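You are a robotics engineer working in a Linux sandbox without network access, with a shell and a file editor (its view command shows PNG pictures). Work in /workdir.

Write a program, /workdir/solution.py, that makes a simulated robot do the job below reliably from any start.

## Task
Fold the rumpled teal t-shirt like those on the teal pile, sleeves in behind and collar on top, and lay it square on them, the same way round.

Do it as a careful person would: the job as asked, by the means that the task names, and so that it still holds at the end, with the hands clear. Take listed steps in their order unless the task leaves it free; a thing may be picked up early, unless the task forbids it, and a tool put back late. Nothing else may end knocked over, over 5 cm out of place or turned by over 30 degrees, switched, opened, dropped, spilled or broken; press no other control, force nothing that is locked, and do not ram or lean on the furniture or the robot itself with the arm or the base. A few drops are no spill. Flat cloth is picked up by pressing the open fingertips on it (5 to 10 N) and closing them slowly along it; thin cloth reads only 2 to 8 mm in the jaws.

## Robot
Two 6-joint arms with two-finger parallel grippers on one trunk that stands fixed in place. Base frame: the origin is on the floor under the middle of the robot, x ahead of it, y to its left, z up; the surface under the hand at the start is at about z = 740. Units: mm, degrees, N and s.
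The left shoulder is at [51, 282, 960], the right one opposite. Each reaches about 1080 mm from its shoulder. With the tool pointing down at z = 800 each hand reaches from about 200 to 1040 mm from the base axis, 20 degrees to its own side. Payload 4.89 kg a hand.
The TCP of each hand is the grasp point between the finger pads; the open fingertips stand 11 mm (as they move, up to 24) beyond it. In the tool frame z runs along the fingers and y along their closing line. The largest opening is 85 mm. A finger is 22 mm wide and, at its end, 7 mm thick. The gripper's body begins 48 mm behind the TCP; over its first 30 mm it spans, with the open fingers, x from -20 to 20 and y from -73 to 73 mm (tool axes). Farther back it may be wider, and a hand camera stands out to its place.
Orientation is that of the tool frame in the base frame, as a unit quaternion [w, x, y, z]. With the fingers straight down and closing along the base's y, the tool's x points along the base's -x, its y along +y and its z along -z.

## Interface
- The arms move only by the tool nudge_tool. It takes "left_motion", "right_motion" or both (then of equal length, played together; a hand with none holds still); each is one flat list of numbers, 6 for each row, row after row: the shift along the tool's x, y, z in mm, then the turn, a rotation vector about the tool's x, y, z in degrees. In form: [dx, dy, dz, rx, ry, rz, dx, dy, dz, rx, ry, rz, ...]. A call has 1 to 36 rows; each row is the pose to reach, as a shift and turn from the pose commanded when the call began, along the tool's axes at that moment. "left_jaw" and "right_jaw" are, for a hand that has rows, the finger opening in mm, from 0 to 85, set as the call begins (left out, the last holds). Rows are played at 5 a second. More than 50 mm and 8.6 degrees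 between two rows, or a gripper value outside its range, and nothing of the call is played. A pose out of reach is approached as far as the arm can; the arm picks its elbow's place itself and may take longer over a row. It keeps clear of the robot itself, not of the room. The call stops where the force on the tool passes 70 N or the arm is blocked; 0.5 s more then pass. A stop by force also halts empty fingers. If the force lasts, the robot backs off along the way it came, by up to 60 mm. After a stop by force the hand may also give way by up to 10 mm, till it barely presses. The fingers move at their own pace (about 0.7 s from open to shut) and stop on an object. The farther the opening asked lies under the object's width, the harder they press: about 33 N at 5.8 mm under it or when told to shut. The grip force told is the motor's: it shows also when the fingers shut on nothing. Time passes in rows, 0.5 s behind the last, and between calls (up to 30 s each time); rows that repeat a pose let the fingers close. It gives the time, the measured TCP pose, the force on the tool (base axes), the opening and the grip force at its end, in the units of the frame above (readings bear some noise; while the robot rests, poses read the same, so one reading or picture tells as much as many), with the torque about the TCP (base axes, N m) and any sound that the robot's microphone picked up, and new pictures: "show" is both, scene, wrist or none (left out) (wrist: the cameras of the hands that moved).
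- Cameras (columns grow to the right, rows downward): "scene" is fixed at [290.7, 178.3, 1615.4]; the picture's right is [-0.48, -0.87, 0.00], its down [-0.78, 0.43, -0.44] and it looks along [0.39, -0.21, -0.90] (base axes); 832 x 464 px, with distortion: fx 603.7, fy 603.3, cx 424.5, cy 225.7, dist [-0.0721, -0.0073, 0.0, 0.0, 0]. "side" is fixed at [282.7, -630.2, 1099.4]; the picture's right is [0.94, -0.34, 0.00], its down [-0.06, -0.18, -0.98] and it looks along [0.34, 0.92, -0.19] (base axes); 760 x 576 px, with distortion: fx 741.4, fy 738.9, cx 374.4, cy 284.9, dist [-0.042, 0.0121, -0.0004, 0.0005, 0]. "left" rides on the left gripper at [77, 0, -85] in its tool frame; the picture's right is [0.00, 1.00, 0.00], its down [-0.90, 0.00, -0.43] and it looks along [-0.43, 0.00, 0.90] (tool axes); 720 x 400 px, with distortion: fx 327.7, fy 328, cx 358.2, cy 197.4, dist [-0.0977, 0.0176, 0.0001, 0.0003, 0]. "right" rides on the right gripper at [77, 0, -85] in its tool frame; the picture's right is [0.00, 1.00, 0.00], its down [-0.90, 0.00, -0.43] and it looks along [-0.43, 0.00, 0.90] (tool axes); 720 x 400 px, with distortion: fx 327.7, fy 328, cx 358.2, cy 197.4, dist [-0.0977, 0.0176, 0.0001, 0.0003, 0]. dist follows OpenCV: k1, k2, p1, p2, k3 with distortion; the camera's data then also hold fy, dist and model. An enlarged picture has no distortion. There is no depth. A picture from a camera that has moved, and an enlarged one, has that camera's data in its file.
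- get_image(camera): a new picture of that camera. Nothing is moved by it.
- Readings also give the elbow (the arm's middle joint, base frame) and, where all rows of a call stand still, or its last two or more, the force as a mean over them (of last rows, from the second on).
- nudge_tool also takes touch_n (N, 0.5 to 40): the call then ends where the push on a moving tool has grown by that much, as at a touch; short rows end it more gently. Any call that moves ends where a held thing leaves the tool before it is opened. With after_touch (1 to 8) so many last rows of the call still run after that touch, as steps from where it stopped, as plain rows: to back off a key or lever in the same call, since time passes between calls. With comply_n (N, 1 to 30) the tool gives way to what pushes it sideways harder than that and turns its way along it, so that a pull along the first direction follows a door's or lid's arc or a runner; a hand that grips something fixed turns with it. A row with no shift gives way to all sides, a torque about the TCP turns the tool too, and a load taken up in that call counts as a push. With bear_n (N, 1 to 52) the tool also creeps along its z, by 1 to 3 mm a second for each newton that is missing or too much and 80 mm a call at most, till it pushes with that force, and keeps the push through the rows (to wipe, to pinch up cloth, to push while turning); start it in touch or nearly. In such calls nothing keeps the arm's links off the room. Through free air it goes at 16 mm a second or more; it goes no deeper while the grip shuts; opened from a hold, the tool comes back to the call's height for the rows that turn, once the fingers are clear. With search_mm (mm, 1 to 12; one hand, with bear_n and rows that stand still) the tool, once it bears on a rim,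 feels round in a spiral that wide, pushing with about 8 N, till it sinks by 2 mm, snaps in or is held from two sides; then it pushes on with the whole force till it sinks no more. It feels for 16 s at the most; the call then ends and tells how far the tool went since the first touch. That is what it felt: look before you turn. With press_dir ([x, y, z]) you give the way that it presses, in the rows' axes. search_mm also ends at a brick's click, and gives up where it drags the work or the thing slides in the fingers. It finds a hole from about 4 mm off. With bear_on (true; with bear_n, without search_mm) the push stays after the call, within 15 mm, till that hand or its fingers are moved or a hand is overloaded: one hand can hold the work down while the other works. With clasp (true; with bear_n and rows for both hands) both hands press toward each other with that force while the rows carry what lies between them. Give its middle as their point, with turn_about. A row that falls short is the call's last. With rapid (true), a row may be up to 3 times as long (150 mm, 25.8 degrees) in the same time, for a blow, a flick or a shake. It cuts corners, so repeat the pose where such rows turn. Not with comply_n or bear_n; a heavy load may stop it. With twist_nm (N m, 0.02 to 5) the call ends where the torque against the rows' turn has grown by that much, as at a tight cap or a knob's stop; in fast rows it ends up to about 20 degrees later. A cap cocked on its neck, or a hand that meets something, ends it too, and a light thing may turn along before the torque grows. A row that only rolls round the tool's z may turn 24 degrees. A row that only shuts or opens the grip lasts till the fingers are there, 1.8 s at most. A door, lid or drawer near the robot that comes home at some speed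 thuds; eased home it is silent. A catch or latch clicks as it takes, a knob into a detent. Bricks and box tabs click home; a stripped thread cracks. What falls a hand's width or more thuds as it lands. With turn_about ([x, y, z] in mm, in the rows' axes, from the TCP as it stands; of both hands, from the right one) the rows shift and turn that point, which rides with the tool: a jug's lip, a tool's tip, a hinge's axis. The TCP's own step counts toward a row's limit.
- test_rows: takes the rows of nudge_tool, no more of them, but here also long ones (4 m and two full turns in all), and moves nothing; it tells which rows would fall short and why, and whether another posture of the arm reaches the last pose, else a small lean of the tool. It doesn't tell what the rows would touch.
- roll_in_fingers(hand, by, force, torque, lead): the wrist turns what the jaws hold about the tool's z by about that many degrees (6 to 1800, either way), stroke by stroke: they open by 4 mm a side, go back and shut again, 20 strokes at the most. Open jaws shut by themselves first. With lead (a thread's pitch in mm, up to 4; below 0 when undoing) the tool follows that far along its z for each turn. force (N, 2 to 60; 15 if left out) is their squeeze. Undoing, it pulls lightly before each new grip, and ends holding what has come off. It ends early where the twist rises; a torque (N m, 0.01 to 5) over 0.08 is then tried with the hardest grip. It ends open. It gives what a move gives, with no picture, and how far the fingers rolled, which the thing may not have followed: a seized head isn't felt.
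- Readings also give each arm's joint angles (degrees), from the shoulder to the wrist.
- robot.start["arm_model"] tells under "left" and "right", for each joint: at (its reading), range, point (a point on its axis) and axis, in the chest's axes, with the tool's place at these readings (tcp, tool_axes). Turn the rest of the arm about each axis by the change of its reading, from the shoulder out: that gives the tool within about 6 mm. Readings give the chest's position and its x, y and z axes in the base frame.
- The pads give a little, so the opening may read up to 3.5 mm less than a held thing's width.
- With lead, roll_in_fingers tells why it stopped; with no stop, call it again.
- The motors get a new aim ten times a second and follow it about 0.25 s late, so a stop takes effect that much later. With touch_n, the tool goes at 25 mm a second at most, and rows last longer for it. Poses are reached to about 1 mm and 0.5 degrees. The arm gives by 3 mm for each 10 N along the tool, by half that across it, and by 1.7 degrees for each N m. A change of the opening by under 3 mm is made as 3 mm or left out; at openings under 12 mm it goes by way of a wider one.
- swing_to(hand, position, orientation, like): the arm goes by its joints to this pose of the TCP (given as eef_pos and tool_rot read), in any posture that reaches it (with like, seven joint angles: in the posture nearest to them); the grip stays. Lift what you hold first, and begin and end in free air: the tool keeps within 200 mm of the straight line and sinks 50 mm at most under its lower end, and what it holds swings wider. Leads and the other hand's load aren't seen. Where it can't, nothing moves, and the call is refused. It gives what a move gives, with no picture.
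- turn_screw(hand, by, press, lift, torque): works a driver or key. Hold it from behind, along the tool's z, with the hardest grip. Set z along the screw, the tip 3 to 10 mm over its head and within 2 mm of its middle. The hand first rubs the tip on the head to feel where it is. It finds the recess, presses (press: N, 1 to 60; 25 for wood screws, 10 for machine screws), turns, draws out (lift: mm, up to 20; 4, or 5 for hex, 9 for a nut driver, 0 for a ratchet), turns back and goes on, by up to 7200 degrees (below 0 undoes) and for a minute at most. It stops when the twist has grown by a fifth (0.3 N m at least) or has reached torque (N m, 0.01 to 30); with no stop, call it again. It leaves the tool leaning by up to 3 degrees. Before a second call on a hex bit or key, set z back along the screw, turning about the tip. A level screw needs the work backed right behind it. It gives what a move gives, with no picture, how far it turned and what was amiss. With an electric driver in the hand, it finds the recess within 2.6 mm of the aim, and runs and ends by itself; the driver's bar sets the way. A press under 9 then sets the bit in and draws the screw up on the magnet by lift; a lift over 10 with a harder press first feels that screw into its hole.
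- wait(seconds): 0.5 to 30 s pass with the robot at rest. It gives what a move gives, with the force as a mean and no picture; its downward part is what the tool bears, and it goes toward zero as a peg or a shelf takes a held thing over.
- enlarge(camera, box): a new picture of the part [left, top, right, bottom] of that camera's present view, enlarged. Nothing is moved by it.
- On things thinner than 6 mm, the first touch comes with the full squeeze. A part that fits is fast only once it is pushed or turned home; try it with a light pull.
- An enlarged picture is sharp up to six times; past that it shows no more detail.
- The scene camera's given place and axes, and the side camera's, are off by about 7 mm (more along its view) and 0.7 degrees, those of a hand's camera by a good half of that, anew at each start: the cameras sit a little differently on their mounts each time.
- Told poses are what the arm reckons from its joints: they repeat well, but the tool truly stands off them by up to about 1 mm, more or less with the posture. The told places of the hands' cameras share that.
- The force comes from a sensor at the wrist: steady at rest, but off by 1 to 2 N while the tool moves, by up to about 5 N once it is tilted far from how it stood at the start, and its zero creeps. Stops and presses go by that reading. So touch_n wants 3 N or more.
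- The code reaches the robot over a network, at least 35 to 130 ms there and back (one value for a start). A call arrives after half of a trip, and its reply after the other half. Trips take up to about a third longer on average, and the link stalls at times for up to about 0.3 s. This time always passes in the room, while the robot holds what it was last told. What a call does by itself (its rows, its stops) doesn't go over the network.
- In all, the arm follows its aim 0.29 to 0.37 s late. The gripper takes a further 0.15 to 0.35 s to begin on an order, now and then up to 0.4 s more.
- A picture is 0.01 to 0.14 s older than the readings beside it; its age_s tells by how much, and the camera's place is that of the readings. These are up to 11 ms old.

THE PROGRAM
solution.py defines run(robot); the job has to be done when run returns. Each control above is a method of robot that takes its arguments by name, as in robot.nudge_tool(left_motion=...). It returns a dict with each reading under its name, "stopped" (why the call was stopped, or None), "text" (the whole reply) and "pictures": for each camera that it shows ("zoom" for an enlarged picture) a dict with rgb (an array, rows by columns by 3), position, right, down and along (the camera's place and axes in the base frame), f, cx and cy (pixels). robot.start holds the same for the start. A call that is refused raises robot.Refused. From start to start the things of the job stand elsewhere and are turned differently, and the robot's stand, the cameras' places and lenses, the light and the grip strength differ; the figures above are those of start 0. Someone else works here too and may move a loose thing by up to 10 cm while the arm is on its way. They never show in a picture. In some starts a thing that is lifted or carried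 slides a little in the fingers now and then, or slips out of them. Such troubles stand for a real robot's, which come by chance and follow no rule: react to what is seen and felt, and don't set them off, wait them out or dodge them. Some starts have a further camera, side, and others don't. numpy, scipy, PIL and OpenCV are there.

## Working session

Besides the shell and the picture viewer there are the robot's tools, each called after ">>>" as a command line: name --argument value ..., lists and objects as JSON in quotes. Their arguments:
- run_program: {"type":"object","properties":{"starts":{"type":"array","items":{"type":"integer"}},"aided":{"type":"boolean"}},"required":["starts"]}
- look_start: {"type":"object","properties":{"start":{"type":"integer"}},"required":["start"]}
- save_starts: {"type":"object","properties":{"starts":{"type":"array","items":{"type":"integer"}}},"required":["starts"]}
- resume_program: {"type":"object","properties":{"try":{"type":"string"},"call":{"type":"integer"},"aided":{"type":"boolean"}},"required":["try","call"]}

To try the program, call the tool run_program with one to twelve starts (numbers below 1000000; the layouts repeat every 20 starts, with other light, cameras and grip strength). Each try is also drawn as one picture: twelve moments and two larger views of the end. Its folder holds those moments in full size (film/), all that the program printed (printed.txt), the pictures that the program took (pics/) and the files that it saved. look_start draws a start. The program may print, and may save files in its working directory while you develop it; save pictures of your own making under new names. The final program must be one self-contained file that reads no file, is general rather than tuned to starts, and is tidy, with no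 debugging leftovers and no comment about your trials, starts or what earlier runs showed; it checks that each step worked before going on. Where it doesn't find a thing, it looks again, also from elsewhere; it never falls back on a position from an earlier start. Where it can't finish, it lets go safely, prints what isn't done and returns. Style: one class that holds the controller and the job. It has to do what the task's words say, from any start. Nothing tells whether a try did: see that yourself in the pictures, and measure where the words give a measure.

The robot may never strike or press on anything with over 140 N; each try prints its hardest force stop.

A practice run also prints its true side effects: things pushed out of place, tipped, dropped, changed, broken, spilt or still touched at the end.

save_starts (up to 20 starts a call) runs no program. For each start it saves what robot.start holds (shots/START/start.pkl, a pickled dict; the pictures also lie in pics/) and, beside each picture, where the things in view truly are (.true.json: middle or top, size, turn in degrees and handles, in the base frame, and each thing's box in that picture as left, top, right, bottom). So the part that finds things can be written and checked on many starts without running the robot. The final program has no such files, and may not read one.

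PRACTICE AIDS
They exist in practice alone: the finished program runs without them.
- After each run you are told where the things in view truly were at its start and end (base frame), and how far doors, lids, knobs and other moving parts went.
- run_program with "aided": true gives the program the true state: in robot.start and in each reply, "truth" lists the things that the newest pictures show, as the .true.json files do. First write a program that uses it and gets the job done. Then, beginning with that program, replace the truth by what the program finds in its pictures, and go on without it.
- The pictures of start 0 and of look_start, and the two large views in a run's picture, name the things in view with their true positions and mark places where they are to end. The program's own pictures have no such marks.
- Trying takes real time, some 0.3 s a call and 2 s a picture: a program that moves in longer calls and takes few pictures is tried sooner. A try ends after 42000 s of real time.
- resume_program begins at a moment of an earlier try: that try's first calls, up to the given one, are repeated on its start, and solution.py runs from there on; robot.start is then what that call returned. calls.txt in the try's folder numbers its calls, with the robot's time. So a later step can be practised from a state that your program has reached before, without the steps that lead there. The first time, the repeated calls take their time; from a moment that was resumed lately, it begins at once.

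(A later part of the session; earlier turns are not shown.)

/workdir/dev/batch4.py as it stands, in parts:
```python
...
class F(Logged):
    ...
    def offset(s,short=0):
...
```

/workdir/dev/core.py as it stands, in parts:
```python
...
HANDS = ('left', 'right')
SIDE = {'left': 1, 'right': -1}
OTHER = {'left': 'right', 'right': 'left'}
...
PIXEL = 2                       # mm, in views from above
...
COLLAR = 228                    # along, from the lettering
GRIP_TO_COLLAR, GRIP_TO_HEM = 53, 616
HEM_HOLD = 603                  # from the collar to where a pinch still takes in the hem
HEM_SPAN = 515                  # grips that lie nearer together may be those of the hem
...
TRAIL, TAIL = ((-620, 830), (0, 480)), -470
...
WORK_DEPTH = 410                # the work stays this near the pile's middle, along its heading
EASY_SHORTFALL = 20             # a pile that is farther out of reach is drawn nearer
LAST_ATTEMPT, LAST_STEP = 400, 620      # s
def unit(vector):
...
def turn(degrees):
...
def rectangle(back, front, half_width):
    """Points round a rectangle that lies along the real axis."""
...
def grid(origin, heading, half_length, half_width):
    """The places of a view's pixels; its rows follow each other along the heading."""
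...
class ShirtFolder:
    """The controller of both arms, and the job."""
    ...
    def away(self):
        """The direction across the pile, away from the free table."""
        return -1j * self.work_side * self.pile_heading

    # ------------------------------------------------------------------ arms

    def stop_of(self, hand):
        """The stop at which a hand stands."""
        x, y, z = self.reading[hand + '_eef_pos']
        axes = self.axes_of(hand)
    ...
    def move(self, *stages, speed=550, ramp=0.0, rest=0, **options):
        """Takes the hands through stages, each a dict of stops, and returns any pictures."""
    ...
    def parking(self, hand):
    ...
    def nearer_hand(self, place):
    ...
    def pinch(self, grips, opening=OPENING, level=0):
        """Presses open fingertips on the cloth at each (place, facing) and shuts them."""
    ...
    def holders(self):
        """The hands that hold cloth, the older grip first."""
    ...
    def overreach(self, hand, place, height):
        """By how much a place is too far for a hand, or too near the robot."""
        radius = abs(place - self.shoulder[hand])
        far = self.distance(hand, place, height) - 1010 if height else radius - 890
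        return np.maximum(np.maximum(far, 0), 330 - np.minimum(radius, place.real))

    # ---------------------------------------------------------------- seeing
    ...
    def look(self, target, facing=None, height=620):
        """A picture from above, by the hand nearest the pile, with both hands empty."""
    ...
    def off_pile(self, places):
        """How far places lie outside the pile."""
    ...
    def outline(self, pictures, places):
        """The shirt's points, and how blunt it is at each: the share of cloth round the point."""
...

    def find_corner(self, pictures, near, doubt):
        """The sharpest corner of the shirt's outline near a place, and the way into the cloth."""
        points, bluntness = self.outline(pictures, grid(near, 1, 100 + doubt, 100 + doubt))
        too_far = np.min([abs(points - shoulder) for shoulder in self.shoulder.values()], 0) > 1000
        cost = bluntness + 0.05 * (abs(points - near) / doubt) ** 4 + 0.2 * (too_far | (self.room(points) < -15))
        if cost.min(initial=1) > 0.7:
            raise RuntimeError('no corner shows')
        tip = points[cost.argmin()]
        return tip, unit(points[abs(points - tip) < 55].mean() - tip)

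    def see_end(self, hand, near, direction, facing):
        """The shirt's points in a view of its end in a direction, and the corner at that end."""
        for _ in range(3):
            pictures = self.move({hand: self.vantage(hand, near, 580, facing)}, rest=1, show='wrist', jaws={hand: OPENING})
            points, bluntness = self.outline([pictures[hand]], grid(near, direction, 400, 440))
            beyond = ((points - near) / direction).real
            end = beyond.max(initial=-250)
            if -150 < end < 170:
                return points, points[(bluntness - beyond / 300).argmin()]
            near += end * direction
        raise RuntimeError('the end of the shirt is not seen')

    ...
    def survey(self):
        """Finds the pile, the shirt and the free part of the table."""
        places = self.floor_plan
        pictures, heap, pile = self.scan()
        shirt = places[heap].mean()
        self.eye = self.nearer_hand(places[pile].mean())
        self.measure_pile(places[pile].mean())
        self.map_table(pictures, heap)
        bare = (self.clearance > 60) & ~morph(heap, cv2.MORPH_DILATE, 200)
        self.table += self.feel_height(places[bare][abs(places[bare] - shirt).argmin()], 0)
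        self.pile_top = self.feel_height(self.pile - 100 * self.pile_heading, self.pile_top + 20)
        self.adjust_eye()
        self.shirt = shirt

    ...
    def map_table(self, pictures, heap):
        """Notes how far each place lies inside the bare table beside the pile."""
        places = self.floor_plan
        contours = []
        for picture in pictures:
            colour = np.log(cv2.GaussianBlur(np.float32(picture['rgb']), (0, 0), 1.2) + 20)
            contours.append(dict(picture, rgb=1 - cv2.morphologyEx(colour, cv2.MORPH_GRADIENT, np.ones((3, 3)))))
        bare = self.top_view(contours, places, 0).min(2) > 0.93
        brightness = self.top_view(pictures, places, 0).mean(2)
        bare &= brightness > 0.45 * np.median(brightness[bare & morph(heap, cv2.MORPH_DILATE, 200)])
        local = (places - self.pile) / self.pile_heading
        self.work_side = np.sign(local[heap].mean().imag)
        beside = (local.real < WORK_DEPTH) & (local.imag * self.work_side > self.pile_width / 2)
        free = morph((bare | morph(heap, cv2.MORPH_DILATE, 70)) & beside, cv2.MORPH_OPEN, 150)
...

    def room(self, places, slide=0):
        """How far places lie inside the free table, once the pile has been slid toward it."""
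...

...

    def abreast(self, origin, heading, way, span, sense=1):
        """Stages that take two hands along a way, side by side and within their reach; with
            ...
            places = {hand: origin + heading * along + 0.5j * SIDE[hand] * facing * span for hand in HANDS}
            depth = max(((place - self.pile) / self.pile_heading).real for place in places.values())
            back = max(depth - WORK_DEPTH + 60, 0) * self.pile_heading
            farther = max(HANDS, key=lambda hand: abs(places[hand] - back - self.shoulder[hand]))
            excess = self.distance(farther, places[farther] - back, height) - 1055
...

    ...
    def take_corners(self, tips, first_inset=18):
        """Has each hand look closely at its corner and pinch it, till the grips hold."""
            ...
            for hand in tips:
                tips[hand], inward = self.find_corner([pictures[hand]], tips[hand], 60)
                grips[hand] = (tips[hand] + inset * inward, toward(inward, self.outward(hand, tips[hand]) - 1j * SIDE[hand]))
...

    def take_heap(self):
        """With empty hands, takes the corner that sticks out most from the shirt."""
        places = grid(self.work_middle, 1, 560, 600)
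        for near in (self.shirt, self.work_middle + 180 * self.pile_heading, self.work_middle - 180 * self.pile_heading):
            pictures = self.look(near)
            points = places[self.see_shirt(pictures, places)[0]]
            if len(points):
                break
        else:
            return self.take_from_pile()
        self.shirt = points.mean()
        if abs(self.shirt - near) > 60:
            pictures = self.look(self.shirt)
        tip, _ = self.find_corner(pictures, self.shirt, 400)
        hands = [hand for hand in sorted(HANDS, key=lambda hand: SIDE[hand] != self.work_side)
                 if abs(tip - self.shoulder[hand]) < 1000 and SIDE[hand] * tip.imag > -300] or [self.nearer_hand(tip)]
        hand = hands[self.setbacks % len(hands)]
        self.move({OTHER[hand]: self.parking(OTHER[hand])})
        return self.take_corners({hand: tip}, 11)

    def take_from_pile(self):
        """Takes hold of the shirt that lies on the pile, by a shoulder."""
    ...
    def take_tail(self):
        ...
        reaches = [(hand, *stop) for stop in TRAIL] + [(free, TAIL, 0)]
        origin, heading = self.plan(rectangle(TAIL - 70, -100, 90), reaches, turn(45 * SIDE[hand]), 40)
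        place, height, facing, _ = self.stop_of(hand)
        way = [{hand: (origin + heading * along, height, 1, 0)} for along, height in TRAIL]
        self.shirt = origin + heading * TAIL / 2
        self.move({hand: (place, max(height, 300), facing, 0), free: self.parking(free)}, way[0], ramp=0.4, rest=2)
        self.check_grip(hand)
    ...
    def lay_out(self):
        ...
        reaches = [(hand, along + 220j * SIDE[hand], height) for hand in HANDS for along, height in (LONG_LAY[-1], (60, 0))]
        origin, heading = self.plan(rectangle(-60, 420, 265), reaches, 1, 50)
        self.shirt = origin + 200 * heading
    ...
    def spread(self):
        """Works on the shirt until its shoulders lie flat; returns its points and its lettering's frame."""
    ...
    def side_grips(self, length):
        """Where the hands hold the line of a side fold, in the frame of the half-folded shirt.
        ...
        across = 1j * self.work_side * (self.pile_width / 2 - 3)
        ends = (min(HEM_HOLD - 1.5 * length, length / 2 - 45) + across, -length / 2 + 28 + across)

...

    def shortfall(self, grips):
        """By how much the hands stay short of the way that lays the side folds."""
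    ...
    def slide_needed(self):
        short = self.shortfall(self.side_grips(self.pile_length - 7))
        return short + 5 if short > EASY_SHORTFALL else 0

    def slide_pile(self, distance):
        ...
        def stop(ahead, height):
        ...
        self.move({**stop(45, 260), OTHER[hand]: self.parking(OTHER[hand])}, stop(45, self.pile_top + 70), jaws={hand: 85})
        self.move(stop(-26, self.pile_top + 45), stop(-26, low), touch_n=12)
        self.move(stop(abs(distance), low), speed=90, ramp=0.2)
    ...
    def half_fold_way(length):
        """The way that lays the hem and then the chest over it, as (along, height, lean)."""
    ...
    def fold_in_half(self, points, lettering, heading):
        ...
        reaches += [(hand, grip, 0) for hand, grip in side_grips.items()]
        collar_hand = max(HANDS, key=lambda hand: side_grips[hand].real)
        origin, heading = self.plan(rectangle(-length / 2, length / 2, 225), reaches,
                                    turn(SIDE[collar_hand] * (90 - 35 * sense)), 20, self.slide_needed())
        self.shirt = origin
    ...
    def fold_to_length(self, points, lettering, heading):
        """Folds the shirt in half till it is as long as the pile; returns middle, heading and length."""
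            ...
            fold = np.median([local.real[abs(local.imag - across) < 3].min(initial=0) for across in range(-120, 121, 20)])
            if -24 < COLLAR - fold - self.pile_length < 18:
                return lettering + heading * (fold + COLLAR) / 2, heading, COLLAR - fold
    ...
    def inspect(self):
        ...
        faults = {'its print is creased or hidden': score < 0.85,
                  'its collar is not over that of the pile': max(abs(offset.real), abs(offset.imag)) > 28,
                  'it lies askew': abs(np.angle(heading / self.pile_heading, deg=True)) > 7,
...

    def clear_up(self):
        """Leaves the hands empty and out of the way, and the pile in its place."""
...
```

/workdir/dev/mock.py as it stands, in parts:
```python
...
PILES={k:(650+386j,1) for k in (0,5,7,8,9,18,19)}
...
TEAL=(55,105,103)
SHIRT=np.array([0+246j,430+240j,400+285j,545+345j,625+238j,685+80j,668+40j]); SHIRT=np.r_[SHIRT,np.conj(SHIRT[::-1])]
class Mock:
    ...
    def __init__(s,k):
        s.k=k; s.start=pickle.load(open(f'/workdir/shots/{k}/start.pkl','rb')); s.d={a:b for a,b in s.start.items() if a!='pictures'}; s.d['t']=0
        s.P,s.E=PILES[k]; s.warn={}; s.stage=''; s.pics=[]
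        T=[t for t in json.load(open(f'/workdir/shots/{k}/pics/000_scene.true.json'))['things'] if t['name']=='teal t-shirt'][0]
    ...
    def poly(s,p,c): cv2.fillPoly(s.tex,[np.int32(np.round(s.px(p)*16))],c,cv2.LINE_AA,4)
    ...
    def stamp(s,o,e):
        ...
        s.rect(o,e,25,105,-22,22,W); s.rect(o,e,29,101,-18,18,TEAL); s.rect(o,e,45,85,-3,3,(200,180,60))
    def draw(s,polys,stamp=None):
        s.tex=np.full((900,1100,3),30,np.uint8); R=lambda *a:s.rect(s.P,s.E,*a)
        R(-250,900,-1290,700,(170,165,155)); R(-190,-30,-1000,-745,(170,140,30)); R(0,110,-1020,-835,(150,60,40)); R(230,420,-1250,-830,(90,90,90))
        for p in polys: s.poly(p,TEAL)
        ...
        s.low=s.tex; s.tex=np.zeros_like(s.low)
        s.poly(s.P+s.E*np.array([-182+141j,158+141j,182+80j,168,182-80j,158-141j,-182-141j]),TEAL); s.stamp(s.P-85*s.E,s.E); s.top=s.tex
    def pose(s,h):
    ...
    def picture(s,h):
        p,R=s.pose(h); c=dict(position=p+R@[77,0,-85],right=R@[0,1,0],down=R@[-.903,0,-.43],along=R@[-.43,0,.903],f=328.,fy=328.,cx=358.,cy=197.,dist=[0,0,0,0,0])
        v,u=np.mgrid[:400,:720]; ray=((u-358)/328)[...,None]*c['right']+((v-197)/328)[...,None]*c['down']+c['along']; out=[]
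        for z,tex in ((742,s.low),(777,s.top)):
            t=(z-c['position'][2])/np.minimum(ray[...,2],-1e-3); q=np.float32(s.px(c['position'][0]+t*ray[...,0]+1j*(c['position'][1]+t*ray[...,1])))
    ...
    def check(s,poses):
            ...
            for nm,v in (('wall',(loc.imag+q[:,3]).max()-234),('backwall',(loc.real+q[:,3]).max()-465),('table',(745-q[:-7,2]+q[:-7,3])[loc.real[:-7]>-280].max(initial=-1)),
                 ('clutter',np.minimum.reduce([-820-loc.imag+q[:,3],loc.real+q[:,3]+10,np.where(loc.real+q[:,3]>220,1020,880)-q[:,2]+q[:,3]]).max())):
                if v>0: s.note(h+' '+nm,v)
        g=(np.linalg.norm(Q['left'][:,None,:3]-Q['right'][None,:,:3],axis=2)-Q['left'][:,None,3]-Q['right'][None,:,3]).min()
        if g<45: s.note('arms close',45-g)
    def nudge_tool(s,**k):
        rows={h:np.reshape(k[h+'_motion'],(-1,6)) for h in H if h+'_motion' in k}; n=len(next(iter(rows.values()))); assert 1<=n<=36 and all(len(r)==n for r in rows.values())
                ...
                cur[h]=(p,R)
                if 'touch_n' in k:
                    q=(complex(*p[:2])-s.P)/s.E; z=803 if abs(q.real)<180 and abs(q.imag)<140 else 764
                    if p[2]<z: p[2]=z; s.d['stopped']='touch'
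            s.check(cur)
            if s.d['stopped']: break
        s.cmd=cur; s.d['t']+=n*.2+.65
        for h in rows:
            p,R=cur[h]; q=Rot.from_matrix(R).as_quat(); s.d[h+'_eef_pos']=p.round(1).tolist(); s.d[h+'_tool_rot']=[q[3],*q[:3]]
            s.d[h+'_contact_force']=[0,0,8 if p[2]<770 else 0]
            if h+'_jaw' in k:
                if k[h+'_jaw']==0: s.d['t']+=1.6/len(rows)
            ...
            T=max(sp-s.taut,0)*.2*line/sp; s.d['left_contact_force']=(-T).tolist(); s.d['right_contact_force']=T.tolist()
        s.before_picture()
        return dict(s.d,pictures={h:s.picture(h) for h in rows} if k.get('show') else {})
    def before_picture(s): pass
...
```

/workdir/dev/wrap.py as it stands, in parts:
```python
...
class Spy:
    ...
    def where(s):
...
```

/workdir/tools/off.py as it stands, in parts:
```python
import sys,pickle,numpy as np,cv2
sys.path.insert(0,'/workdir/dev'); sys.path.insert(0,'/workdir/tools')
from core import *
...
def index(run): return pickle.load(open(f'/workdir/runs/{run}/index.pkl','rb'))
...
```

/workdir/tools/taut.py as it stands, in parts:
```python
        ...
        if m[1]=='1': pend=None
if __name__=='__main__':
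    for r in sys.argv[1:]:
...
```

```bash
cd /workdir; cat > /tmp/ed.py <<'E'
class Ed:
    def __init__(s,p): s.p=p; s.s=open(p).read()
    def rep(s,a,b,n=1):
        assert s.s.count(a)>=1,a
        if n: assert s.s.count(a)==n,(a,s.s.count(a))
        s.s=s.s.replace(a,b)
    def between(s,a,b,new):
        i=s.s.index(a); j=s.s.index(b,i) if b else len(s.s)
        s.s=s.s[:i]+new+s.s[j:]
    def save(s): open(s.p,'w').write(s.s)
E
cat > /tmp/edit.py <<'E'
import sys; sys.path.insert(0,'/tmp')
from ed import Ed
e=Ed('dev/core.py')
e.between("    def find_corner(","    def see_end",'''    def find_corner(self, picture, near):
        """The sharpest corner of the shirt's outline near a place, and the way into the cloth."""
        points, bluntness = self.outline([picture], grid(near, 1, 160, 160))
        cost = bluntness + 0.05 * (abs(points - near) / 60) ** 4
        if cost.min(initial=1) > 0.7:
            raise RuntimeError('no corner shows')
        tip = points[cost.argmin()]
        return tip, unit(points[abs(points - tip) < 55].mean() - tip)

''')
e.rep("self.find_corner([pictures[hand]], tips[hand], 60)","self.find_corner(pictures[hand], tips[hand])")
e.between("    def take_heap(self):","    def take_from_pile",'''    def take_heap(self):
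        """With empty hands, takes the corner that sticks out most from the shirt."""
        places = grid(self.work_middle, 1, 560, 600)
        for near in (self.shirt, self.work_middle + 180 * self.pile_heading, self.work_middle - 180 * self.pile_heading):
            points, bluntness = self.outline(self.look(near), places)
            if len(points) and abs(points.mean() - near) > 60:
                points, bluntness = self.outline(self.look(points.mean()), places)
            if len(points):
                break
        else:
            return self.take_from_pile()
        self.shirt = points.mean()
        reached = {hand: (abs(points - self.shoulder[hand]) < 1000) & (SIDE[hand] * points.imag > -300) for hand in HANDS}
        awkward = ~(reached['left'] | reached['right']) | (self.room(points) < -15)
        best = (bluntness + 0.2 * awkward).argmin()
        hands = [hand for hand in HANDS[::int(self.work_side)] if reached[hand][best]] or [self.nearer_hand(points[best])]
        hand = hands[self.setbacks % len(hands)]
        self.move({OTHER[hand]: self.parking(OTHER[hand])})
        return self.take_corners({hand: points[best]}, 11)

''')
e.rep('''        return np.maximum(np.maximum(far, 0), 330 - np.minimum(radius, place.real))
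''','''        return np.max([far, 330 - np.minimum(radius, place.real), self.overshoot(place)], 0)

    def overshoot(self, place):
        """By how much a hand at a place would be too far back on the table."""
        return np.maximum(((place - self.pile) / self.pile_heading).real + 40 - WORK_DEPTH, 0)
''')
e.rep('''            depth = max(((place - self.pile) / self.pile_heading).real for place in places.values())
            back = max(depth - WORK_DEPTH + 60, 0) * self.pile_heading
''','''            back = max(map(self.overshoot, places.values())) * self.pile_heading
''')
e.rep("self.pile_length - 7","self.fold_length",2)
e.rep('''        return -1j * self.work_side * self.pile_heading

''','''        return -1j * self.work_side * self.pile_heading

    @property
    def fold_length(self):
        return self.pile_length - 5

''')
e.rep("        length = self.fold_length\n        way, side_grips = self.half_fold_way(length), self.side_grips(length)","        length = self.fold_length\n        way, side_grips = self.half_fold_way(length), self.side_grips(length)")
e.rep("return short + 5 if","return short if")
e.rep("if -24 < COLLAR - fold - self.pile_length < 18:","if abs(COLLAR - fold - self.pile_length) < 21:")
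e.rep("stop(-26, low), touch_n=12)","stop(-26, low), speed=100, touch_n=12)")
e.rep("abs(offset.imag)) > 28","abs(offset.imag)) > 25")
e.between("    def clear_up(self):",None,'''    def try_to(self, step, *arguments):
        """Does a step whose failure must not hold up the next."""
        try:
            step(*arguments)
        except RuntimeError as trouble:
            self.note(trouble)

    def attempt(self, from_pile):
        """One go at the whole fold; returns what is amiss with the shirt on the pile."""
        if self.shirt is None:
            self.survey()
        if from_pile:
            self.take_from_pile()
        self.fold_onto_pile(*self.fold_to_length(*self.spread()))
        return self.inspect()

    def do_job(self):
        on_pile = False
        for _ in range(5):
            try:
                faults, on_pile = self.attempt(on_pile), True
            except RuntimeError as trouble:
                faults, on_pile = [str(trouble)], False
                self.try_to(self.let_go)
            if self.holders():
                self.try_to(self.release, *HANDS)
            self.try_to(self.put_pile_back)
            if not faults or self.reading['t'] > LAST_ATTEMPT:
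                break
            self.note('; '.join(faults))
        self.try_to(self.move, {hand: self.parking(hand) for hand in HANDS})
        if self.pile_home:
            faults.append('the pile is not back in its place')
        print('Not done: ' + '; '.join(faults) if faults else 'The shirt lies folded on the pile.')


def run(robot):
    ShirtFolder(robot).do_job()
''')
e.save()

m=Ed('dev/mock.py')
m.rep("s.P,s.E=PILES[k];","s.P,s.E=PILES[k]; s.slid=0; s.on=None; s.scene=s.start['pictures']['scene']; s.drawn=None;")
m.rep("    def draw(s,polys,stamp=None):\n","    def draw(s,polys,stamp=None):\n        s.drawn=(polys,stamp)\n")
m.rep("s.poly(s.P+s.E*np.array([-182+141j,158+141j,182+80j,168,182-80j,158-141j,-182-141j]),TEAL); s.stamp(s.P-85*s.E,s.E)",
      "Q=s.P+1j*s.E*s.slid; s.poly(Q+s.E*np.array([-178+141j,154+141j,178+80j,164,178-80j,154-141j,-178-141j]),TEAL); s.stamp(Q-(s.on or 85)*s.E,s.E)")
m.rep("""        p,R=s.pose(h); c=dict(position=p+R@[77,0,-85],right=R@[0,1,0],down=R@[-.903,0,-.43],along=R@[-.43,0,.903],f=328.,fy=328.,cx=358.,cy=197.,dist=[0,0,0,0,0])
        v,u=np.mgrid[:400,:720]; ray=((u-358)/328)[...,None]*c['right']+((v-197)/328)[...,None]*c['down']+c['along']; out=[]
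""","""        if h=='scene': c={k:np.array(v) for k,v in s.scene.items() if k in('position','right','down','along','f','fy','cx','cy')}; c['dist']=[0]*5; v,u=np.mgrid[:464,:832]
        else: p,R=s.pose(h); c=dict(position=p+R@[77,0,-85],right=R@[0,1,0],down=R@[-.903,0,-.43],along=R@[-.43,0,.903],f=328.,fy=328.,cx=358.,cy=197.,dist=[0,0,0,0,0]); v,u=np.mgrid[:400,:720]
        ray=((u-c['cx'])/c['f'])[...,None]*c['right']+((v-c['cy'])/c['f'])[...,None]*c['down']+c['along']; out=[]
""")
m.rep("if 'touch_n' in k:","if k.get('touch_n')==4:")
m.rep("            s.check(cur)\n","""            s.check(cur)
            for h in rows:
                p=cur[h][0]; q=(complex(*p[:2])-s.P)/s.E-1j*s.slid
                if s.d[h+'_grip_width']>84 and p[2]<775 and abs(q.real)<100 and s.stage=='slide':
                    if 0<q.imag<165: s.slid-=165-q.imag
                    if -155<q.imag<0: s.slid+=155+q.imag
""")
m.rep("        s.before_picture()\n        return","        if s.stage=='slide': s.draw(*s.drawn)\n        return")
m.rep("s.d[h+'_contact_force']=[0,0,8 if p[2]<770 else 0]","s.d[h+'_contact_force']=[0,0,8 if p[2]<(815 if s.stage=='frompile' else 770) else 0]")
m.save()
E
python3 /tmp/edit.py
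cat > dev/mockrun.py <<'E'
import sys,traceback,numpy as np
sys.path.insert(0,'/workdir/dev')
import core
from core import *
from mock import Mock,SHIRT
class F(ShirtFolder):
    k=0; again=0
    def stage(s,n): s.robot.stage=n; s.times.append((n,round(s.robot.d['t'])))
    def note(s,t):
        print('  trouble',s.robot.stage,t); s.n+=1; assert s.n<3
    def take_heap(s): s.stage('heap'); return super().take_heap()
    def take_tail(s): s.stage('tail'); s.k=0; return super().take_tail()
    def take_from_pile(s): s.stage('frompile'); s.robot.on=None; return super().take_from_pile()
    def lay_out(s):
        s.k+=1; s.stage('lay%d'%s.k); s.robot.taut=(780,700,480)[min(s.k,3)-1]; return super().lay_out()
    def plan(s,*a):
        o,h=super().plan(*a); m=s.robot; s.plans.append((m.stage,complex(np.round((o-m.P)/m.E)),round(np.angle(h/m.E,deg=True))))
        if m.stage=='tail': m.draw([o+h*np.array([-490,-410-60j,-100-50j,-100+50j,-410+60j])])
        if m.stage=='lay1':
            l=s.lat*SIDE[s.holders()[0]]; m.draw([o+h*np.array([90+1j*l,280+1j*l+130j,280+230j,400+230j,400-230j,280-230j,280+1j*l-130j])])
        if m.stage=='lay2': m.draw([o+h*np.array([30+246j,30-246j,400-240j,400+240j])])
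        if m.stage=='half':
            L=s.fold_length; hem=o+h*(L/2+18-685)
            P=SHIRT.copy(); P=np.where(P.real<667-L,667-L+1j*P.imag,P); m.taut=370
            m.draw([hem+h*P],(hem+h*439,h)); R=s.room(hem+h*P,s.slide_needed()); s.plans.append(('room',int(R.min()),int(s.off_pile(hem+h*np.linspace(P,np.roll(P,1),9)+s.slide_needed()*s.away).min())))
        return o,h
    def lay(s,o,h,way,span):
        m=s.robot
        if m.stage.startswith('lay3'):
            end=np.mean([s.stop_of(x)[0] for x in HANDS]); e=h*np.sign(way[0][0]-way[-1][0]); hem=end-e*685
            P=SHIRT.copy(); P=np.where(P.real<240,240+1j*P.imag,P); rev=(e/h).real>0
            m.draw([hem+e*P],None if s.flip and not rev else (hem+e*439,e))
            if rev: s.stage('lay3r')
        super().lay(o,h,way,span)
    def fold_in_half(s,*a): s.stage('half'); return super().fold_in_half(*a)
    def slide_pile(s,d): s.stage('slide'); s.plans.append(('slide',round(d))); super().slide_pile(d); s.stage('after')
    def fold_onto_pile(s,*a):
        s.stage('pile'); super().fold_onto_pile(*a); s.robot.on=53; s.robot.draw([]); s.stage('end')
    def inspect(s):
        o=super().inspect()
        if s.again: s.again=0; return o+['again']
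        return o
def go(k,flip=False,lat=0,again=0):
    m=Mock(k); f=F(m); f.times=[]; f.plans=[]; f.flip=flip; f.lat=lat; f.n=0; f.setbacks=int(flip); f.again=again
    try: f.stage('survey'); f.do_job()
    except Exception: print(traceback.format_exc()[-400:])
    print(k,m.P,round(m.d['t']),round(m.slid),*['%s %s %s'%(p+('',))[:3] for p in f.plans if p[0] not in('lay2','lay3','len')]); print('   warn',*['%s %s'%(' '.join(a),str(b).replace(' ','')) for a,b in m.warn.items() if b[0]>5 and a[0]!='survey'],flush=True)
    return m,f
if __name__=='__main__':
    for k in map(int,sys.argv[1:]): m,f=go(k,False,170); go(k,True,-170)
    print(f.times)
E
time python3 dev/mockrun.py 0 3
```

```text
ge('pile'); super().fold_onto_pile(*a); s.robot.on=53; s.robot.draw([]); s.stage('end')
                     ~~~~~~~~~~~~~~~~~~~~~~^^^^
  File "/workdir/dev/core.py", line 957, in fold_onto_pile
    self.away * leans[SIDE[hand] == self.work_side]) for hand, grip in grips.items()}
                ~~~~~^^^^^^^^^^^^^^^^^^^^^^^^^^^^^^
TypeError: list indices must be integers or slices, not numpy.bool

0 (650+386j) 134 0 tail (298-702j) -45 lay1 (-118-446j) 0 half (26-462j) 145 room -10 3
   warn
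ge('pile'); super().fold_onto_pile(*a); s.robot.on=53; s.robot.draw([]); s.stage('end')
                     ~~~~~~~~~~~~~~~~~~~~~~^^^^
  File "/workdir/dev/core.py", line 957, in fold_onto_pile
    self.away * leans[SIDE[hand] == self.work_side]) for hand, grip in grips.items()}
                ~~~~~^^^^^^^^^^^^^^^^^^^^^^^^^^^^^^
TypeError: list indices must be integers or slices, not numpy.bool

0 (650+386j) 140 0 tail (266-206j) 45 lay1 (-118-446j) 0 half (42-414j) 75 room -32 60
   warn
ge('pile'); super().fold_onto_pile(*a); s.robot.on=53; s.robot.draw([]); s.stage('end')
                     ~~~~~~~~~~~~~~~~~~~~~~^^^^
  File "/workdir/dev/core.py", line 957, in fold_onto_pile
    self.away * leans[SIDE[hand] == self.work_side]) for hand, grip in grips.items()}
                ~~~~~^^^^^^^^^^^^^^^^^^^^^^^^^^^^^^
TypeError: list indices must be integers or slices, not numpy.bool

3 (750+586j) 143 -197 tail (230-806j) -45 lay1 (-138-454j) 0 half (-26-518j) 105 room -132 -35 slide -200 
   warn
ge('pile'); super().fold_onto_pile(*a); s.robot.on=53; s.robot.draw([]); s.stage('end')
                     ~~~~~~~~~~~~~~~~~~~~~~^^^^
  File "/workdir/dev/core.py", line 957, in fold_onto_pile
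    self.away * leans[SIDE[hand] == self.work_side]) for hand, grip in grips.items()}
                ~~~~~^^^^^^^^^^^^^^^^^^^^^^^^^^^^^^
TypeError: list indices must be integers or slices, not numpy.bool

3 (750+586j) 151 -197 tail (278-214j) 45 lay1 (-138-454j) 0 half (-26-582j) 75 room -102 28 slide -200 
   warn pile right clutter (37,127,-548,31,73,-760,30)
[('survey', 0), ('heap', 27), ('tail', 38), ('lay1', 52), ('lay2', 71), ('lay3', 94), ('half', 106), ('slide', 125), ('after', 134), ('pile', 138)]
real	0m12.595s
user	0m12.743s
sys	0m0.566s
```

```bash
cd /workdir; cat > /tmp/edit.py <<'E'
import sys; sys.path.insert(0,'/tmp')
from ed import Ed
e=Ed('dev/core.py')
e.rep("self.work_side = np.sign(local[heap].mean().imag)","self.work_side = 1 if local[heap].mean().imag > 0 else -1")
e.rep("HANDS[::int(self.work_side)]","HANDS[::self.work_side]")
e.rep("rectangle(TAIL - 70, -100, 90)","rectangle(TAIL - 70, -10, 90)")
e.rep("(90 - 35 * sense)), 20,","(90 - 35 * sense)), 30,")
e.save()
E
python3 /tmp/edit.py; time python3 dev/mockrun.py 0 2 4 10 17 14 13 6 3 1 12 2>&1 | grep -v "^The shirt lies\|^   warn$"
```

```text
0 (650+386j) 147 0 tail (282-670j) -45 lay1 (-118-446j) 0 half (26-494j) 155 room -48 14
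   warn pile arms close (9,72,-8,161,-148,-8,161)
0 (650+386j) 154 0 tail (234-238j) 45 lay1 (-118-446j) 0 half (58-414j) 85 room -36 68
   warn half arms close (25,-141,-564,273,228,-596,273) pile arms close (10,72,-47,134,-148,-47,134)
2 (450+386j) 146 0 tail (242-718j) -55 lay1 (-110-446j) 0 half (82-430j) 95 room -20 84
   warn lay1 right clutter (6,175,-110,238,175,-781,238) pile arms close (10,70,-8,161,-148,-8,161)
2 (450+386j) 153 0 tail (322-270j) 45 lay1 (-110-446j) 0 half (98-430j) 85 room -36 84
   warn lay1 right clutter (6,175,-110,238,175,-781,238) half arms close (19,-92,-471,487,278,-504,487) pile arms close (10,70,-8,161,-148,-8,161)
4 (550+386j) 146 0 tail (270-670j) -45 lay1 (-114-446j) 0 half (78-478j) 135 room -6 58
   warn pile arms close (10,70,-8,161,-148,-8,161)
4 (550+386j) 154 0 tail (238-254j) 45 lay1 (-114-446j) 0 half (78-462j) 55 room 20 71
   warn pile arms close (10,70,-8,161,-148,-8,161)
10 (800+386j) 164 -3 tail (228-686j) -45 lay1 (-156-446j) 0 half (-76-494j) 155 room -86 -21 slide -35  slide 32 
   warn pile arms close (30,-79,-335,82,118,-430,85)
10 (800+386j) 170 -3 tail (196-190j) 45 lay1 (-156-446j) 0 half (-60-430j) 85 room -148 49 slide -35  slide 32 
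   warn half arms close (15,-258,-578,272,110,-610,272) pile arms close (11,72,-116,108,-146,-118,108)
17 (750+436j) 164 -3 tail (262-688j) -45 lay1 (-106-448j) 0 half (-26-368j) 95 room -132 -28 slide -50  slide 47 
   warn pile arms close (15,66,-132,109,-150,-130,109)
17 (750+436j) 170 -3 tail (230-224j) 45 lay1 (-106-448j) 0 half (-26-464j) 85 room -122 67 slide -50  slide 47 
   warn half arms close (19,-225,-612,273,144,-644,273) pile arms close (15,66,-132,109,-150,-130,109)
14 (800+436j) 166 -2 tail (228-736j) -45 lay1 (-156-448j) 0 half (-76-512j) 155 room -100 -47 slide -80  slide 78 
   warn pile arms close (47,-81,-355,82,117,-447,85)
14 (800+436j) 171 -2 tail (212-208j) 45 lay1 (-156-448j) 0 half (-60-464j) 85 room -144 38 slide -80  slide 78 
   warn half arms close (9,-259,-613,272,110,-645,272) pile arms close (11,70,-121,137,-148,-121,137)
13 (750+486j) 165 -2 tail (262-722j) -45 lay1 (-122-450j) 0 half (-26-418j) 95 room -123 -27 slide -100  slide 98 
   warn pile arms close (11,73,-182,108,-147,-182,108)
13 (750+486j) 172 -2 tail (246-242j) 45 lay1 (-122-450j) 0 half (-26-514j) 85 room -122 68 slide -100  slide 98 
   warn half arms close (19,-225,-664,273,144,-696,273) pile arms close (11,73,-182,108,-147,-182,108)
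6 (700+536j) 165 -1 tail (248-724j) -45 lay1 (-104-452j) 0 half (8-468j) 95 room -90 0 slide -125  slide 122 
   warn lay1 right clutter (7,177,-110,242,177,-793,242) pile arms close (12,73,-166,138,-147,-164,138)
6 (700+536j) 174 -1 tail (248-244j) 45 lay1 (-104-452j) 0 half (8-532j) 85 room -83 63 slide -125  slide 122 
   warn lay1 right clutter (7,177,-110,242,177,-793,242) half arms close (11,-191,-679,271,178,-712,271) pile arms close (12,74,-204,108,-146,-206,108)
3 (750+586j) 167 -3 tail (230-790j) -45 lay1 (-138-454j) 0 half (-26-518j) 95 room -132 -27 slide -200  slide 197 
   warn pile arms close (12,70,-240,136,-148,-242,136)
3 (750+586j) 175 -3 tail (246-246j) 45 lay1 (-138-454j) 0 half (-26-582j) 75 room -102 28 slide -200  slide 197 
   warn pile right clutter (37,127,-548,31,73,-760,30) pile arms close (13,69,-282,109,-149,-280,109)
1 (600+736j) 168 -2 tail (236-252j) 45 lay1 (-116-444j) 0 half (76-588j) 95 room -50 -31 slide -275  slide 273 
   warn pile right clutter (71,209,-503,12,228,-723,12) pile arms close (14,74,-357,109,-146,-357,109)
1 (600+736j) 176 -2 tail (236-252j) 45 lay1 (-116-444j) 0 half (12-588j) 75 room -62 -39 slide -275  slide 273 
   warn pile right clutter (44,166,-553,30,108,-767,30) pile arms close (14,74,-357,109,-146,-357,109)
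12 (850-250j) 151 0 tail (320-272j) 0 lay1 (-8-600j) 75 half (14-373j) -80 room -72 23
   warn lay2 arms close (101,-537,-156,382,-145,-519,237) lay3 arms close (106,-511,-209,441,-295,-585,441) half arms close (107,-518,-252,655,-289,-509,655)
12 (850-250j) 159 0 tail (320-272j) 0 lay1 (-8-600j) 75 half (-65-317j) 20 room -172 -117
   warn lay1 arms close (97,-457,-162,272,-9,-428,255) lay2 arms close (105,-440,-218,531,-43,-446,530) lay3 arms close (106,-511,-209,441,-295,-585,441) lay3r arms close (131,-601,-255,174,-380,-643,174) pile arms close (48,-454,-234,196,-259,-328,194)
[('survey', 0), ('heap', 27), ('tail', 36), ('lay1', 51), ('lay2', 71), ('lay3', 95), ('half', 107), ('pile', 131), ('end', 146)]
real	1m12.171s
user	1m13.370s
sys	0m2.288s
```

```bash
cd /workdir; cat > /tmp/edit.py <<'E'
import sys; sys.path.insert(0,'/tmp')
from ed import Ed
e=Ed('dev/core.py')
e.rep("HEM_HOLD = 603 ","HEM_HOLD = 596 ")
e.rep("EASY_SHORTFALL = 20 ","EASY_SHORTFALL = 35 ")
e.rep("return short if short >","return short - 15 if short >")
e.between("    def room(self","    def abreast",'''    def room(self, places):
        """How far places lie inside the free table."""
        cells = (places - self.floor_plan[0, 0]) / PIXEL
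        return ndimage.map_coordinates(self.clearance, [cells.real, cells.imag], order=0, cval=-200)

    def plan(self, cloth, reaches, angles, slide=0):
        """Origin and heading, at one of the angles to the pile's, at which points of cloth lie
        on free table, clear of the pile and its slide, and the hands reach their (hand, point,
        height); height 0 stands for a pinch."""
        origins = self.floor_plan[::8, ::8][self.clearance[::8, ::8] > -40]
        best = (np.inf,)
        for angle in angles:
            heading = self.pile_heading * turn(angle)
            places = origins[:, None] + heading * cloth
            room = self.room(places)
            cost = (np.maximum(30 - room, 0) ** 2).mean(1) * 4 - np.minimum(room.min(1), 100)
            cost += 3 * np.maximum(15 - self.off_pile(places + slide * self.away).min(1), 0) ** 2
            cost += 3 * abs(angle - np.mean(angles)) + 0.3 * abs(origins)
            for hand, point, height in reaches:
                cost += self.overreach(hand, origins + heading * point, height) ** 2
            best = min(best, (cost.min(), angle, cost.argmin()))
        return origins[best[2]], self.pile_heading * turn(best[1])

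''')
e.rep("reaches, turn(45 * SIDE[hand]), 40)","reaches, SIDE[hand] * np.arange(5, 86, 10))")
e.rep("reaches, 1, 50)","reaches, np.arange(-30, 31, 10))")
e.between("        collar_hand = max","        self.shirt = origin\n",'''        angles = np.arange(35, 76, 10) if sense > 0 else np.arange(95, 146, 10)
        cloth = np.r_[rectangle(-length / 2, length / 2 - 50, 225), rectangle(0, length / 2, 90)]
        origin, heading = self.plan(cloth, reaches, -self.work_side * angles, self.slide_needed())
''')
e.between("        ends = (min(HEM_HOLD","    def shortfall",'''        return {self.eye: min(HEM_HOLD - 1.5 * length, length / 2 - 45) + across, OTHER[self.eye]: 28 - length / 2 + across}

''')
e.rep("leans[SIDE[hand] == self.work_side]","leans[hand != self.eye]")
e.rep("for hand in HANDS[::self.work_side] if","for hand in (OTHER[self.eye], self.eye) if")
e.rep('''        self.map_table(pictures, heap)
''','''        self.map_table(pictures, heap)
        if max(self.overreach(hand, self.work_middle, 0) for hand in HANDS) > 150:
            raise RuntimeError('the free table is not within reach of both hands')
''')
e.save()
m=Ed('dev/mock.py')
m.rep("('clutter',np.minimum.reduce([-820-loc.imag+q[:,3],loc.real+q[:,3]+10,np.where(loc.real+q[:,3]>220,1020,880)-q[:,2]+q[:,3]]).max())):",
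"""*[(nm,(q[:,3]+15-np.hypot(np.maximum(abs(loc-c)-r,0),np.maximum(q[:,2]-740-z,0))).max()) for nm,c,r,z in(('orange',80-856j,17,102),('spray',80-986j,22,130),('blower',-981j,28,130))],
                 ('stand',(q[:,3]+15-np.linalg.norm(np.maximum([234-loc.real,loc.imag+840,q[:,2]-1006],0),axis=0)).max())):""")
m.rep("        if g<45: s.note('arms close',45-g)","""        if g<45:
            D=np.linalg.norm(Q['left'][:,None,:3]-Q['right'][None,:,:3],axis=2)-Q['left'][:,None,3]-Q['right'][None,:,3]; i,j=np.unravel_index(D.argmin(),D.shape); s.note('arms%d-%d'%(i//7,j//7),45-g)""")
m.save()
E
python3 /tmp/edit.py; time python3 dev/mockrun.py 0 2 4 10 17 14 13 6 3 1  2>&1 | grep -v "^The shirt lies\|^   warn$"
```

```text
^^^^^^
  File "/workdir/dev/mockrun.py", line 25, in plan
    m.draw([hem+h*P],(hem+h*439,h)); R=s.room(hem+h*P,s.slide_needed()); s.plans.append(('room',int(R.min()),int(s.off_pile(hem+h*np.linspace(P,np.roll(P,1),9)+s.slide_needed()*s.away).min())))
                                       ~~~~~~^^^^^^^^^^^^^^^^^^^^^^^^^^
TypeError: ShirtFolder.room() takes 2 positional arguments but 3 were given

0 (650+386j) 111 0 tail (282-670j) -45 lay1 (-118-446j) 0 half (10-462j) 145
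^^^^^^
  File "/workdir/dev/mockrun.py", line 25, in plan
    m.draw([hem+h*P],(hem+h*439,h)); R=s.room(hem+h*P,s.slide_needed()); s.plans.append(('room',int(R.min()),int(s.off_pile(hem+h*np.linspace(P,np.roll(P,1),9)+s.slide_needed()*s.away).min())))
                                       ~~~~~~^^^^^^^^^^^^^^^^^^^^^^^^^^
TypeError: ShirtFolder.room() takes 2 positional arguments but 3 were given

0 (650+386j) 119 0 tail (234-238j) 45 lay1 (-118-446j) 0 half (58-382j) 75
^^^^^^
  File "/workdir/dev/mockrun.py", line 25, in plan
    m.draw([hem+h*P],(hem+h*439,h)); R=s.room(hem+h*P,s.slide_needed()); s.plans.append(('room',int(R.min()),int(s.off_pile(hem+h*np.linspace(P,np.roll(P,1),9)+s.slide_needed()*s.away).min())))
                                       ~~~~~~^^^^^^^^^^^^^^^^^^^^^^^^^^
TypeError: ShirtFolder.room() takes 2 positional arguments but 3 were given

2 (450+386j) 111 0 tail (242-718j) -55 lay1 (-110-446j) 0 half (82-430j) 95
^^^^^^
  File "/workdir/dev/mockrun.py", line 25, in plan
    m.draw([hem+h*P],(hem+h*439,h)); R=s.room(hem+h*P,s.slide_needed()); s.plans.append(('room',int(R.min()),int(s.off_pile(hem+h*np.linspace(P,np.roll(P,1),9)+s.slide_needed()*s.away).min())))
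                                       ~~~~~~^^^^^^^^^^^^^^^^^^^^^^^^^^
TypeError: ShirtFolder.room() takes 2 positional arguments but 3 were given

2 (450+386j) 118 0 tail (322-270j) 45 lay1 (-110-446j) 0 half (114-398j) 75
^^^^^^
  File "/workdir/dev/mockrun.py", line 25, in plan
    m.draw([hem+h*P],(hem+h*439,h)); R=s.room(hem+h*P,s.slide_needed()); s.plans.append(('room',int(R.min()),int(s.off_pile(hem+h*np.linspace(P,np.roll(P,1),9)+s.slide_needed()*s.away).min())))
                                       ~~~~~~^^^^^^^^^^^^^^^^^^^^^^^^^^
TypeError: ShirtFolder.room() takes 2 positional arguments but 3 were given

4 (550+386j) 110 0 tail (270-670j) -45 lay1 (-114-446j) 0 half (78-414j) 115
^^^^^^
  File "/workdir/dev/mockrun.py", line 25, in plan
    m.draw([hem+h*P],(hem+h*439,h)); R=s.room(hem+h*P,s.slide_needed()); s.plans.append(('room',int(R.min()),int(s.off_pile(hem+h*np.linspace(P,np.roll(P,1),9)+s.slide_needed()*s.away).min())))
                                       ~~~~~~^^^^^^^^^^^^^^^^^^^^^^^^^^
TypeError: ShirtFolder.room() takes 2 positional arguments but 3 were given

4 (550+386j) 119 0 tail (238-254j) 45 lay1 (-114-446j) 0 half (94-430j) 55
^^^^^^
  File "/workdir/dev/mockrun.py", line 25, in plan
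    m.draw([hem+h*P],(hem+h*439,h)); R=s.room(hem+h*P,s.slide_needed()); s.plans.append(('room',int(R.min()),int(s.off_pile(hem+h*np.linspace(P,np.roll(P,1),9)+s.slide_needed()*s.away).min())))
                                       ~~~~~~^^^^^^^^^^^^^^^^^^^^^^^^^^
TypeError: ShirtFolder.room() takes 2 positional arguments but 3 were given

10 (800+386j) 111 0 tail (228-686j) -45 lay1 (-156-446j) 0 half (-108-446j) 145
^^^^^^
  File "/workdir/dev/mockrun.py", line 25, in plan
    m.draw([hem+h*P],(hem+h*439,h)); R=s.room(hem+h*P,s.slide_needed()); s.plans.append(('room',int(R.min()),int(s.off_pile(hem+h*np.linspace(P,np.roll(P,1),9)+s.slide_needed()*s.away).min())))
                                       ~~~~~~^^^^^^^^^^^^^^^^^^^^^^^^^^
TypeError: ShirtFolder.room() takes 2 positional arguments but 3 were given

10 (800+386j) 118 0 tail (228-238j) 35 lay1 (-156-446j) 0 half (-76-382j) 75
^^^^^^
  File "/workdir/dev/mockrun.py", line 25, in plan
    m.draw([hem+h*P],(hem+h*439,h)); R=s.room(hem+h*P,s.slide_needed()); s.plans.append(('room',int(R.min()),int(s.off_pile(hem+h*np.linspace(P,np.roll(P,1),9)+s.slide_needed()*s.away).min())))
                                       ~~~~~~^^^^^^^^^^^^^^^^^^^^^^^^^^
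TypeError: ShirtFolder.room() takes 2 positional arguments but 3 were given

17 (750+436j) 111 0 tail (262-688j) -45 lay1 (-106-448j) 0 half (-26-368j) 95
^^^^^^
  File "/workdir/dev/mockrun.py", line 25, in plan
    m.draw([hem+h*P],(hem+h*439,h)); R=s.room(hem+h*P,s.slide_needed()); s.plans.append(('room',int(R.min()),int(s.off_pile(hem+h*np.linspace(P,np.roll(P,1),9)+s.slide_needed()*s.away).min())))
                                       ~~~~~~^^^^^^^^^^^^^^^^^^^^^^^^^^
TypeError: ShirtFolder.room() takes 2 positional arguments but 3 were given

17 (750+436j) 117 0 tail (230-224j) 45 lay1 (-106-448j) 0 half (-26-432j) 75
^^^^^^
  File "/workdir/dev/mockrun.py", line 25, in plan
    m.draw([hem+h*P],(hem+h*439,h)); R=s.room(hem+h*P,s.slide_needed()); s.plans.append(('room',int(R.min()),int(s.off_pile(hem+h*np.linspace(P,np.roll(P,1),9)+s.slide_needed()*s.away).min())))
                                       ~~~~~~^^^^^^^^^^^^^^^^^^^^^^^^^^
TypeError: ShirtFolder.room() takes 2 positional arguments but 3 were given

14 (800+436j) 111 0 tail (228-736j) -45 lay1 (-156-448j) 0 half (-76-400j) 95
^^^^^^
  File "/workdir/dev/mockrun.py", line 25, in plan
    m.draw([hem+h*P],(hem+h*439,h)); R=s.room(hem+h*P,s.slide_needed()); s.plans.append(('room',int(R.min()),int(s.off_pile(hem+h*np.linspace(P,np.roll(P,1),9)+s.slide_needed()*s.away).min())))
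                                       ~~~~~~^^^^^^^^^^^^^^^^^^^^^^^^^^
TypeError: ShirtFolder.room() takes 2 positional arguments but 3 were given

14 (800+436j) 117 0 tail (212-224j) 45 lay1 (-156-448j) 0 half (-76-448j) 75
^^^^^^
  File "/workdir/dev/mockrun.py", line 25, in plan
    m.draw([hem+h*P],(hem+h*439,h)); R=s.room(hem+h*P,s.slide_needed()); s.plans.append(('room',int(R.min()),int(s.off_pile(hem+h*np.linspace(P,np.roll(P,1),9)+s.slide_needed()*s.away).min())))
                                       ~~~~~~^^^^^^^^^^^^^^^^^^^^^^^^^^
TypeError: ShirtFolder.room() takes 2 positional arguments but 3 were given

13 (750+486j) 111 0 tail (262-722j) -45 lay1 (-122-450j) 0 half (-26-418j) 95
^^^^^^
  File "/workdir/dev/mockrun.py", line 25, in plan
    m.draw([hem+h*P],(hem+h*439,h)); R=s.room(hem+h*P,s.slide_needed()); s.plans.append(('room',int(R.min()),int(s.off_pile(hem+h*np.linspace(P,np.roll(P,1),9)+s.slide_needed()*s.away).min())))
                                       ~~~~~~^^^^^^^^^^^^^^^^^^^^^^^^^^
TypeError: ShirtFolder.room() takes 2 positional arguments but 3 were given

13 (750+486j) 118 0 tail (246-242j) 45 lay1 (-122-450j) 0 half (-26-482j) 75
^^^^^^
  File "/workdir/dev/mockrun.py", line 25, in plan
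    m.draw([hem+h*P],(hem+h*439,h)); R=s.room(hem+h*P,s.slide_needed()); s.plans.append(('room',int(R.min()),int(s.off_pile(hem+h*np.linspace(P,np.roll(P,1),9)+s.slide_needed()*s.away).min())))
                                       ~~~~~~^^^^^^^^^^^^^^^^^^^^^^^^^^
TypeError: ShirtFolder.room() takes 2 positional arguments but 3 were given

6 (700+536j) 111 0 tail (248-724j) -45 lay1 (-104-452j) 0 half (8-452j) 95
^^^^^^
  File "/workdir/dev/mockrun.py", line 25, in plan
    m.draw([hem+h*P],(hem+h*439,h)); R=s.room(hem+h*P,s.slide_needed()); s.plans.append(('room',int(R.min()),int(s.off_pile(hem+h*np.linspace(P,np.roll(P,1),9)+s.slide_needed()*s.away).min())))
                                       ~~~~~~^^^^^^^^^^^^^^^^^^^^^^^^^^
TypeError: ShirtFolder.room() takes 2 positional arguments but 3 were given

6 (700+536j) 119 0 tail (248-244j) 45 lay1 (-104-452j) 0 half (8-532j) 75
^^^^^^
  File "/workdir/dev/mockrun.py", line 25, in plan
    m.draw([hem+h*P],(hem+h*439,h)); R=s.room(hem+h*P,s.slide_needed()); s.plans.append(('room',int(R.min()),int(s.off_pile(hem+h*np.linspace(P,np.roll(P,1),9)+s.slide_needed()*s.away).min())))
                                       ~~~~~~^^^^^^^^^^^^^^^^^^^^^^^^^^
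TypeError: ShirtFolder.room() takes 2 positional arguments but 3 were given

3 (750+586j) 111 0 tail (230-790j) -45 lay1 (-138-454j) 0 half (-26-518j) 95
^^^^^^
  File "/workdir/dev/mockrun.py", line 25, in plan
    m.draw([hem+h*P],(hem+h*439,h)); R=s.room(hem+h*P,s.slide_needed()); s.plans.append(('room',int(R.min()),int(s.off_pile(hem+h*np.linspace(P,np.roll(P,1),9)+s.slide_needed()*s.away).min())))
                                       ~~~~~~^^^^^^^^^^^^^^^^^^^^^^^^^^
TypeError: ShirtFolder.room() takes 2 positional arguments but 3 were given

3 (750+586j) 119 0 tail (246-246j) 45 lay1 (-138-454j) 0 half (-26-582j) 75
^^^^^^
  File "/workdir/dev/mockrun.py", line 25, in plan
    m.draw([hem+h*P],(hem+h*439,h)); R=s.room(hem+h*P,s.slide_needed()); s.plans.append(('room',int(R.min()),int(s.off_pile(hem+h*np.linspace(P,np.roll(P,1),9)+s.slide_needed()*s.away).min())))
                                       ~~~~~~^^^^^^^^^^^^^^^^^^^^^^^^^^
TypeError: ShirtFolder.room() takes 2 positional arguments but 3 were given

1 (600+736j) 111 0 tail (236-252j) 45 lay1 (-116-444j) 0 half (76-604j) 95
^^^^^^
  File "/workdir/dev/mockrun.py", line 25, in plan
    m.draw([hem+h*P],(hem+h*439,h)); R=s.room(hem+h*P,s.slide_needed()); s.plans.append(('room',int(R.min()),int(s.off_pile(hem+h*np.linspace(P,np.roll(P,1),9)+s.slide_needed()*s.away).min())))
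                                       ~~~~~~^^^^^^^^^^^^^^^^^^^^^^^^^^
TypeError: ShirtFolder.room() takes 2 positional arguments but 3 were given

1 (600+736j) 120 0 tail (236-252j) 45 lay1 (-116-444j) 0 half (28-604j) 75
[('survey', 0), ('heap', 27), ('tail', 36), ('lay1', 51), ('lay2', 70), ('lay3', 93), ('half', 105)]
real	0m52.427s
user	0m53.414s
sys	0m1.914s
```

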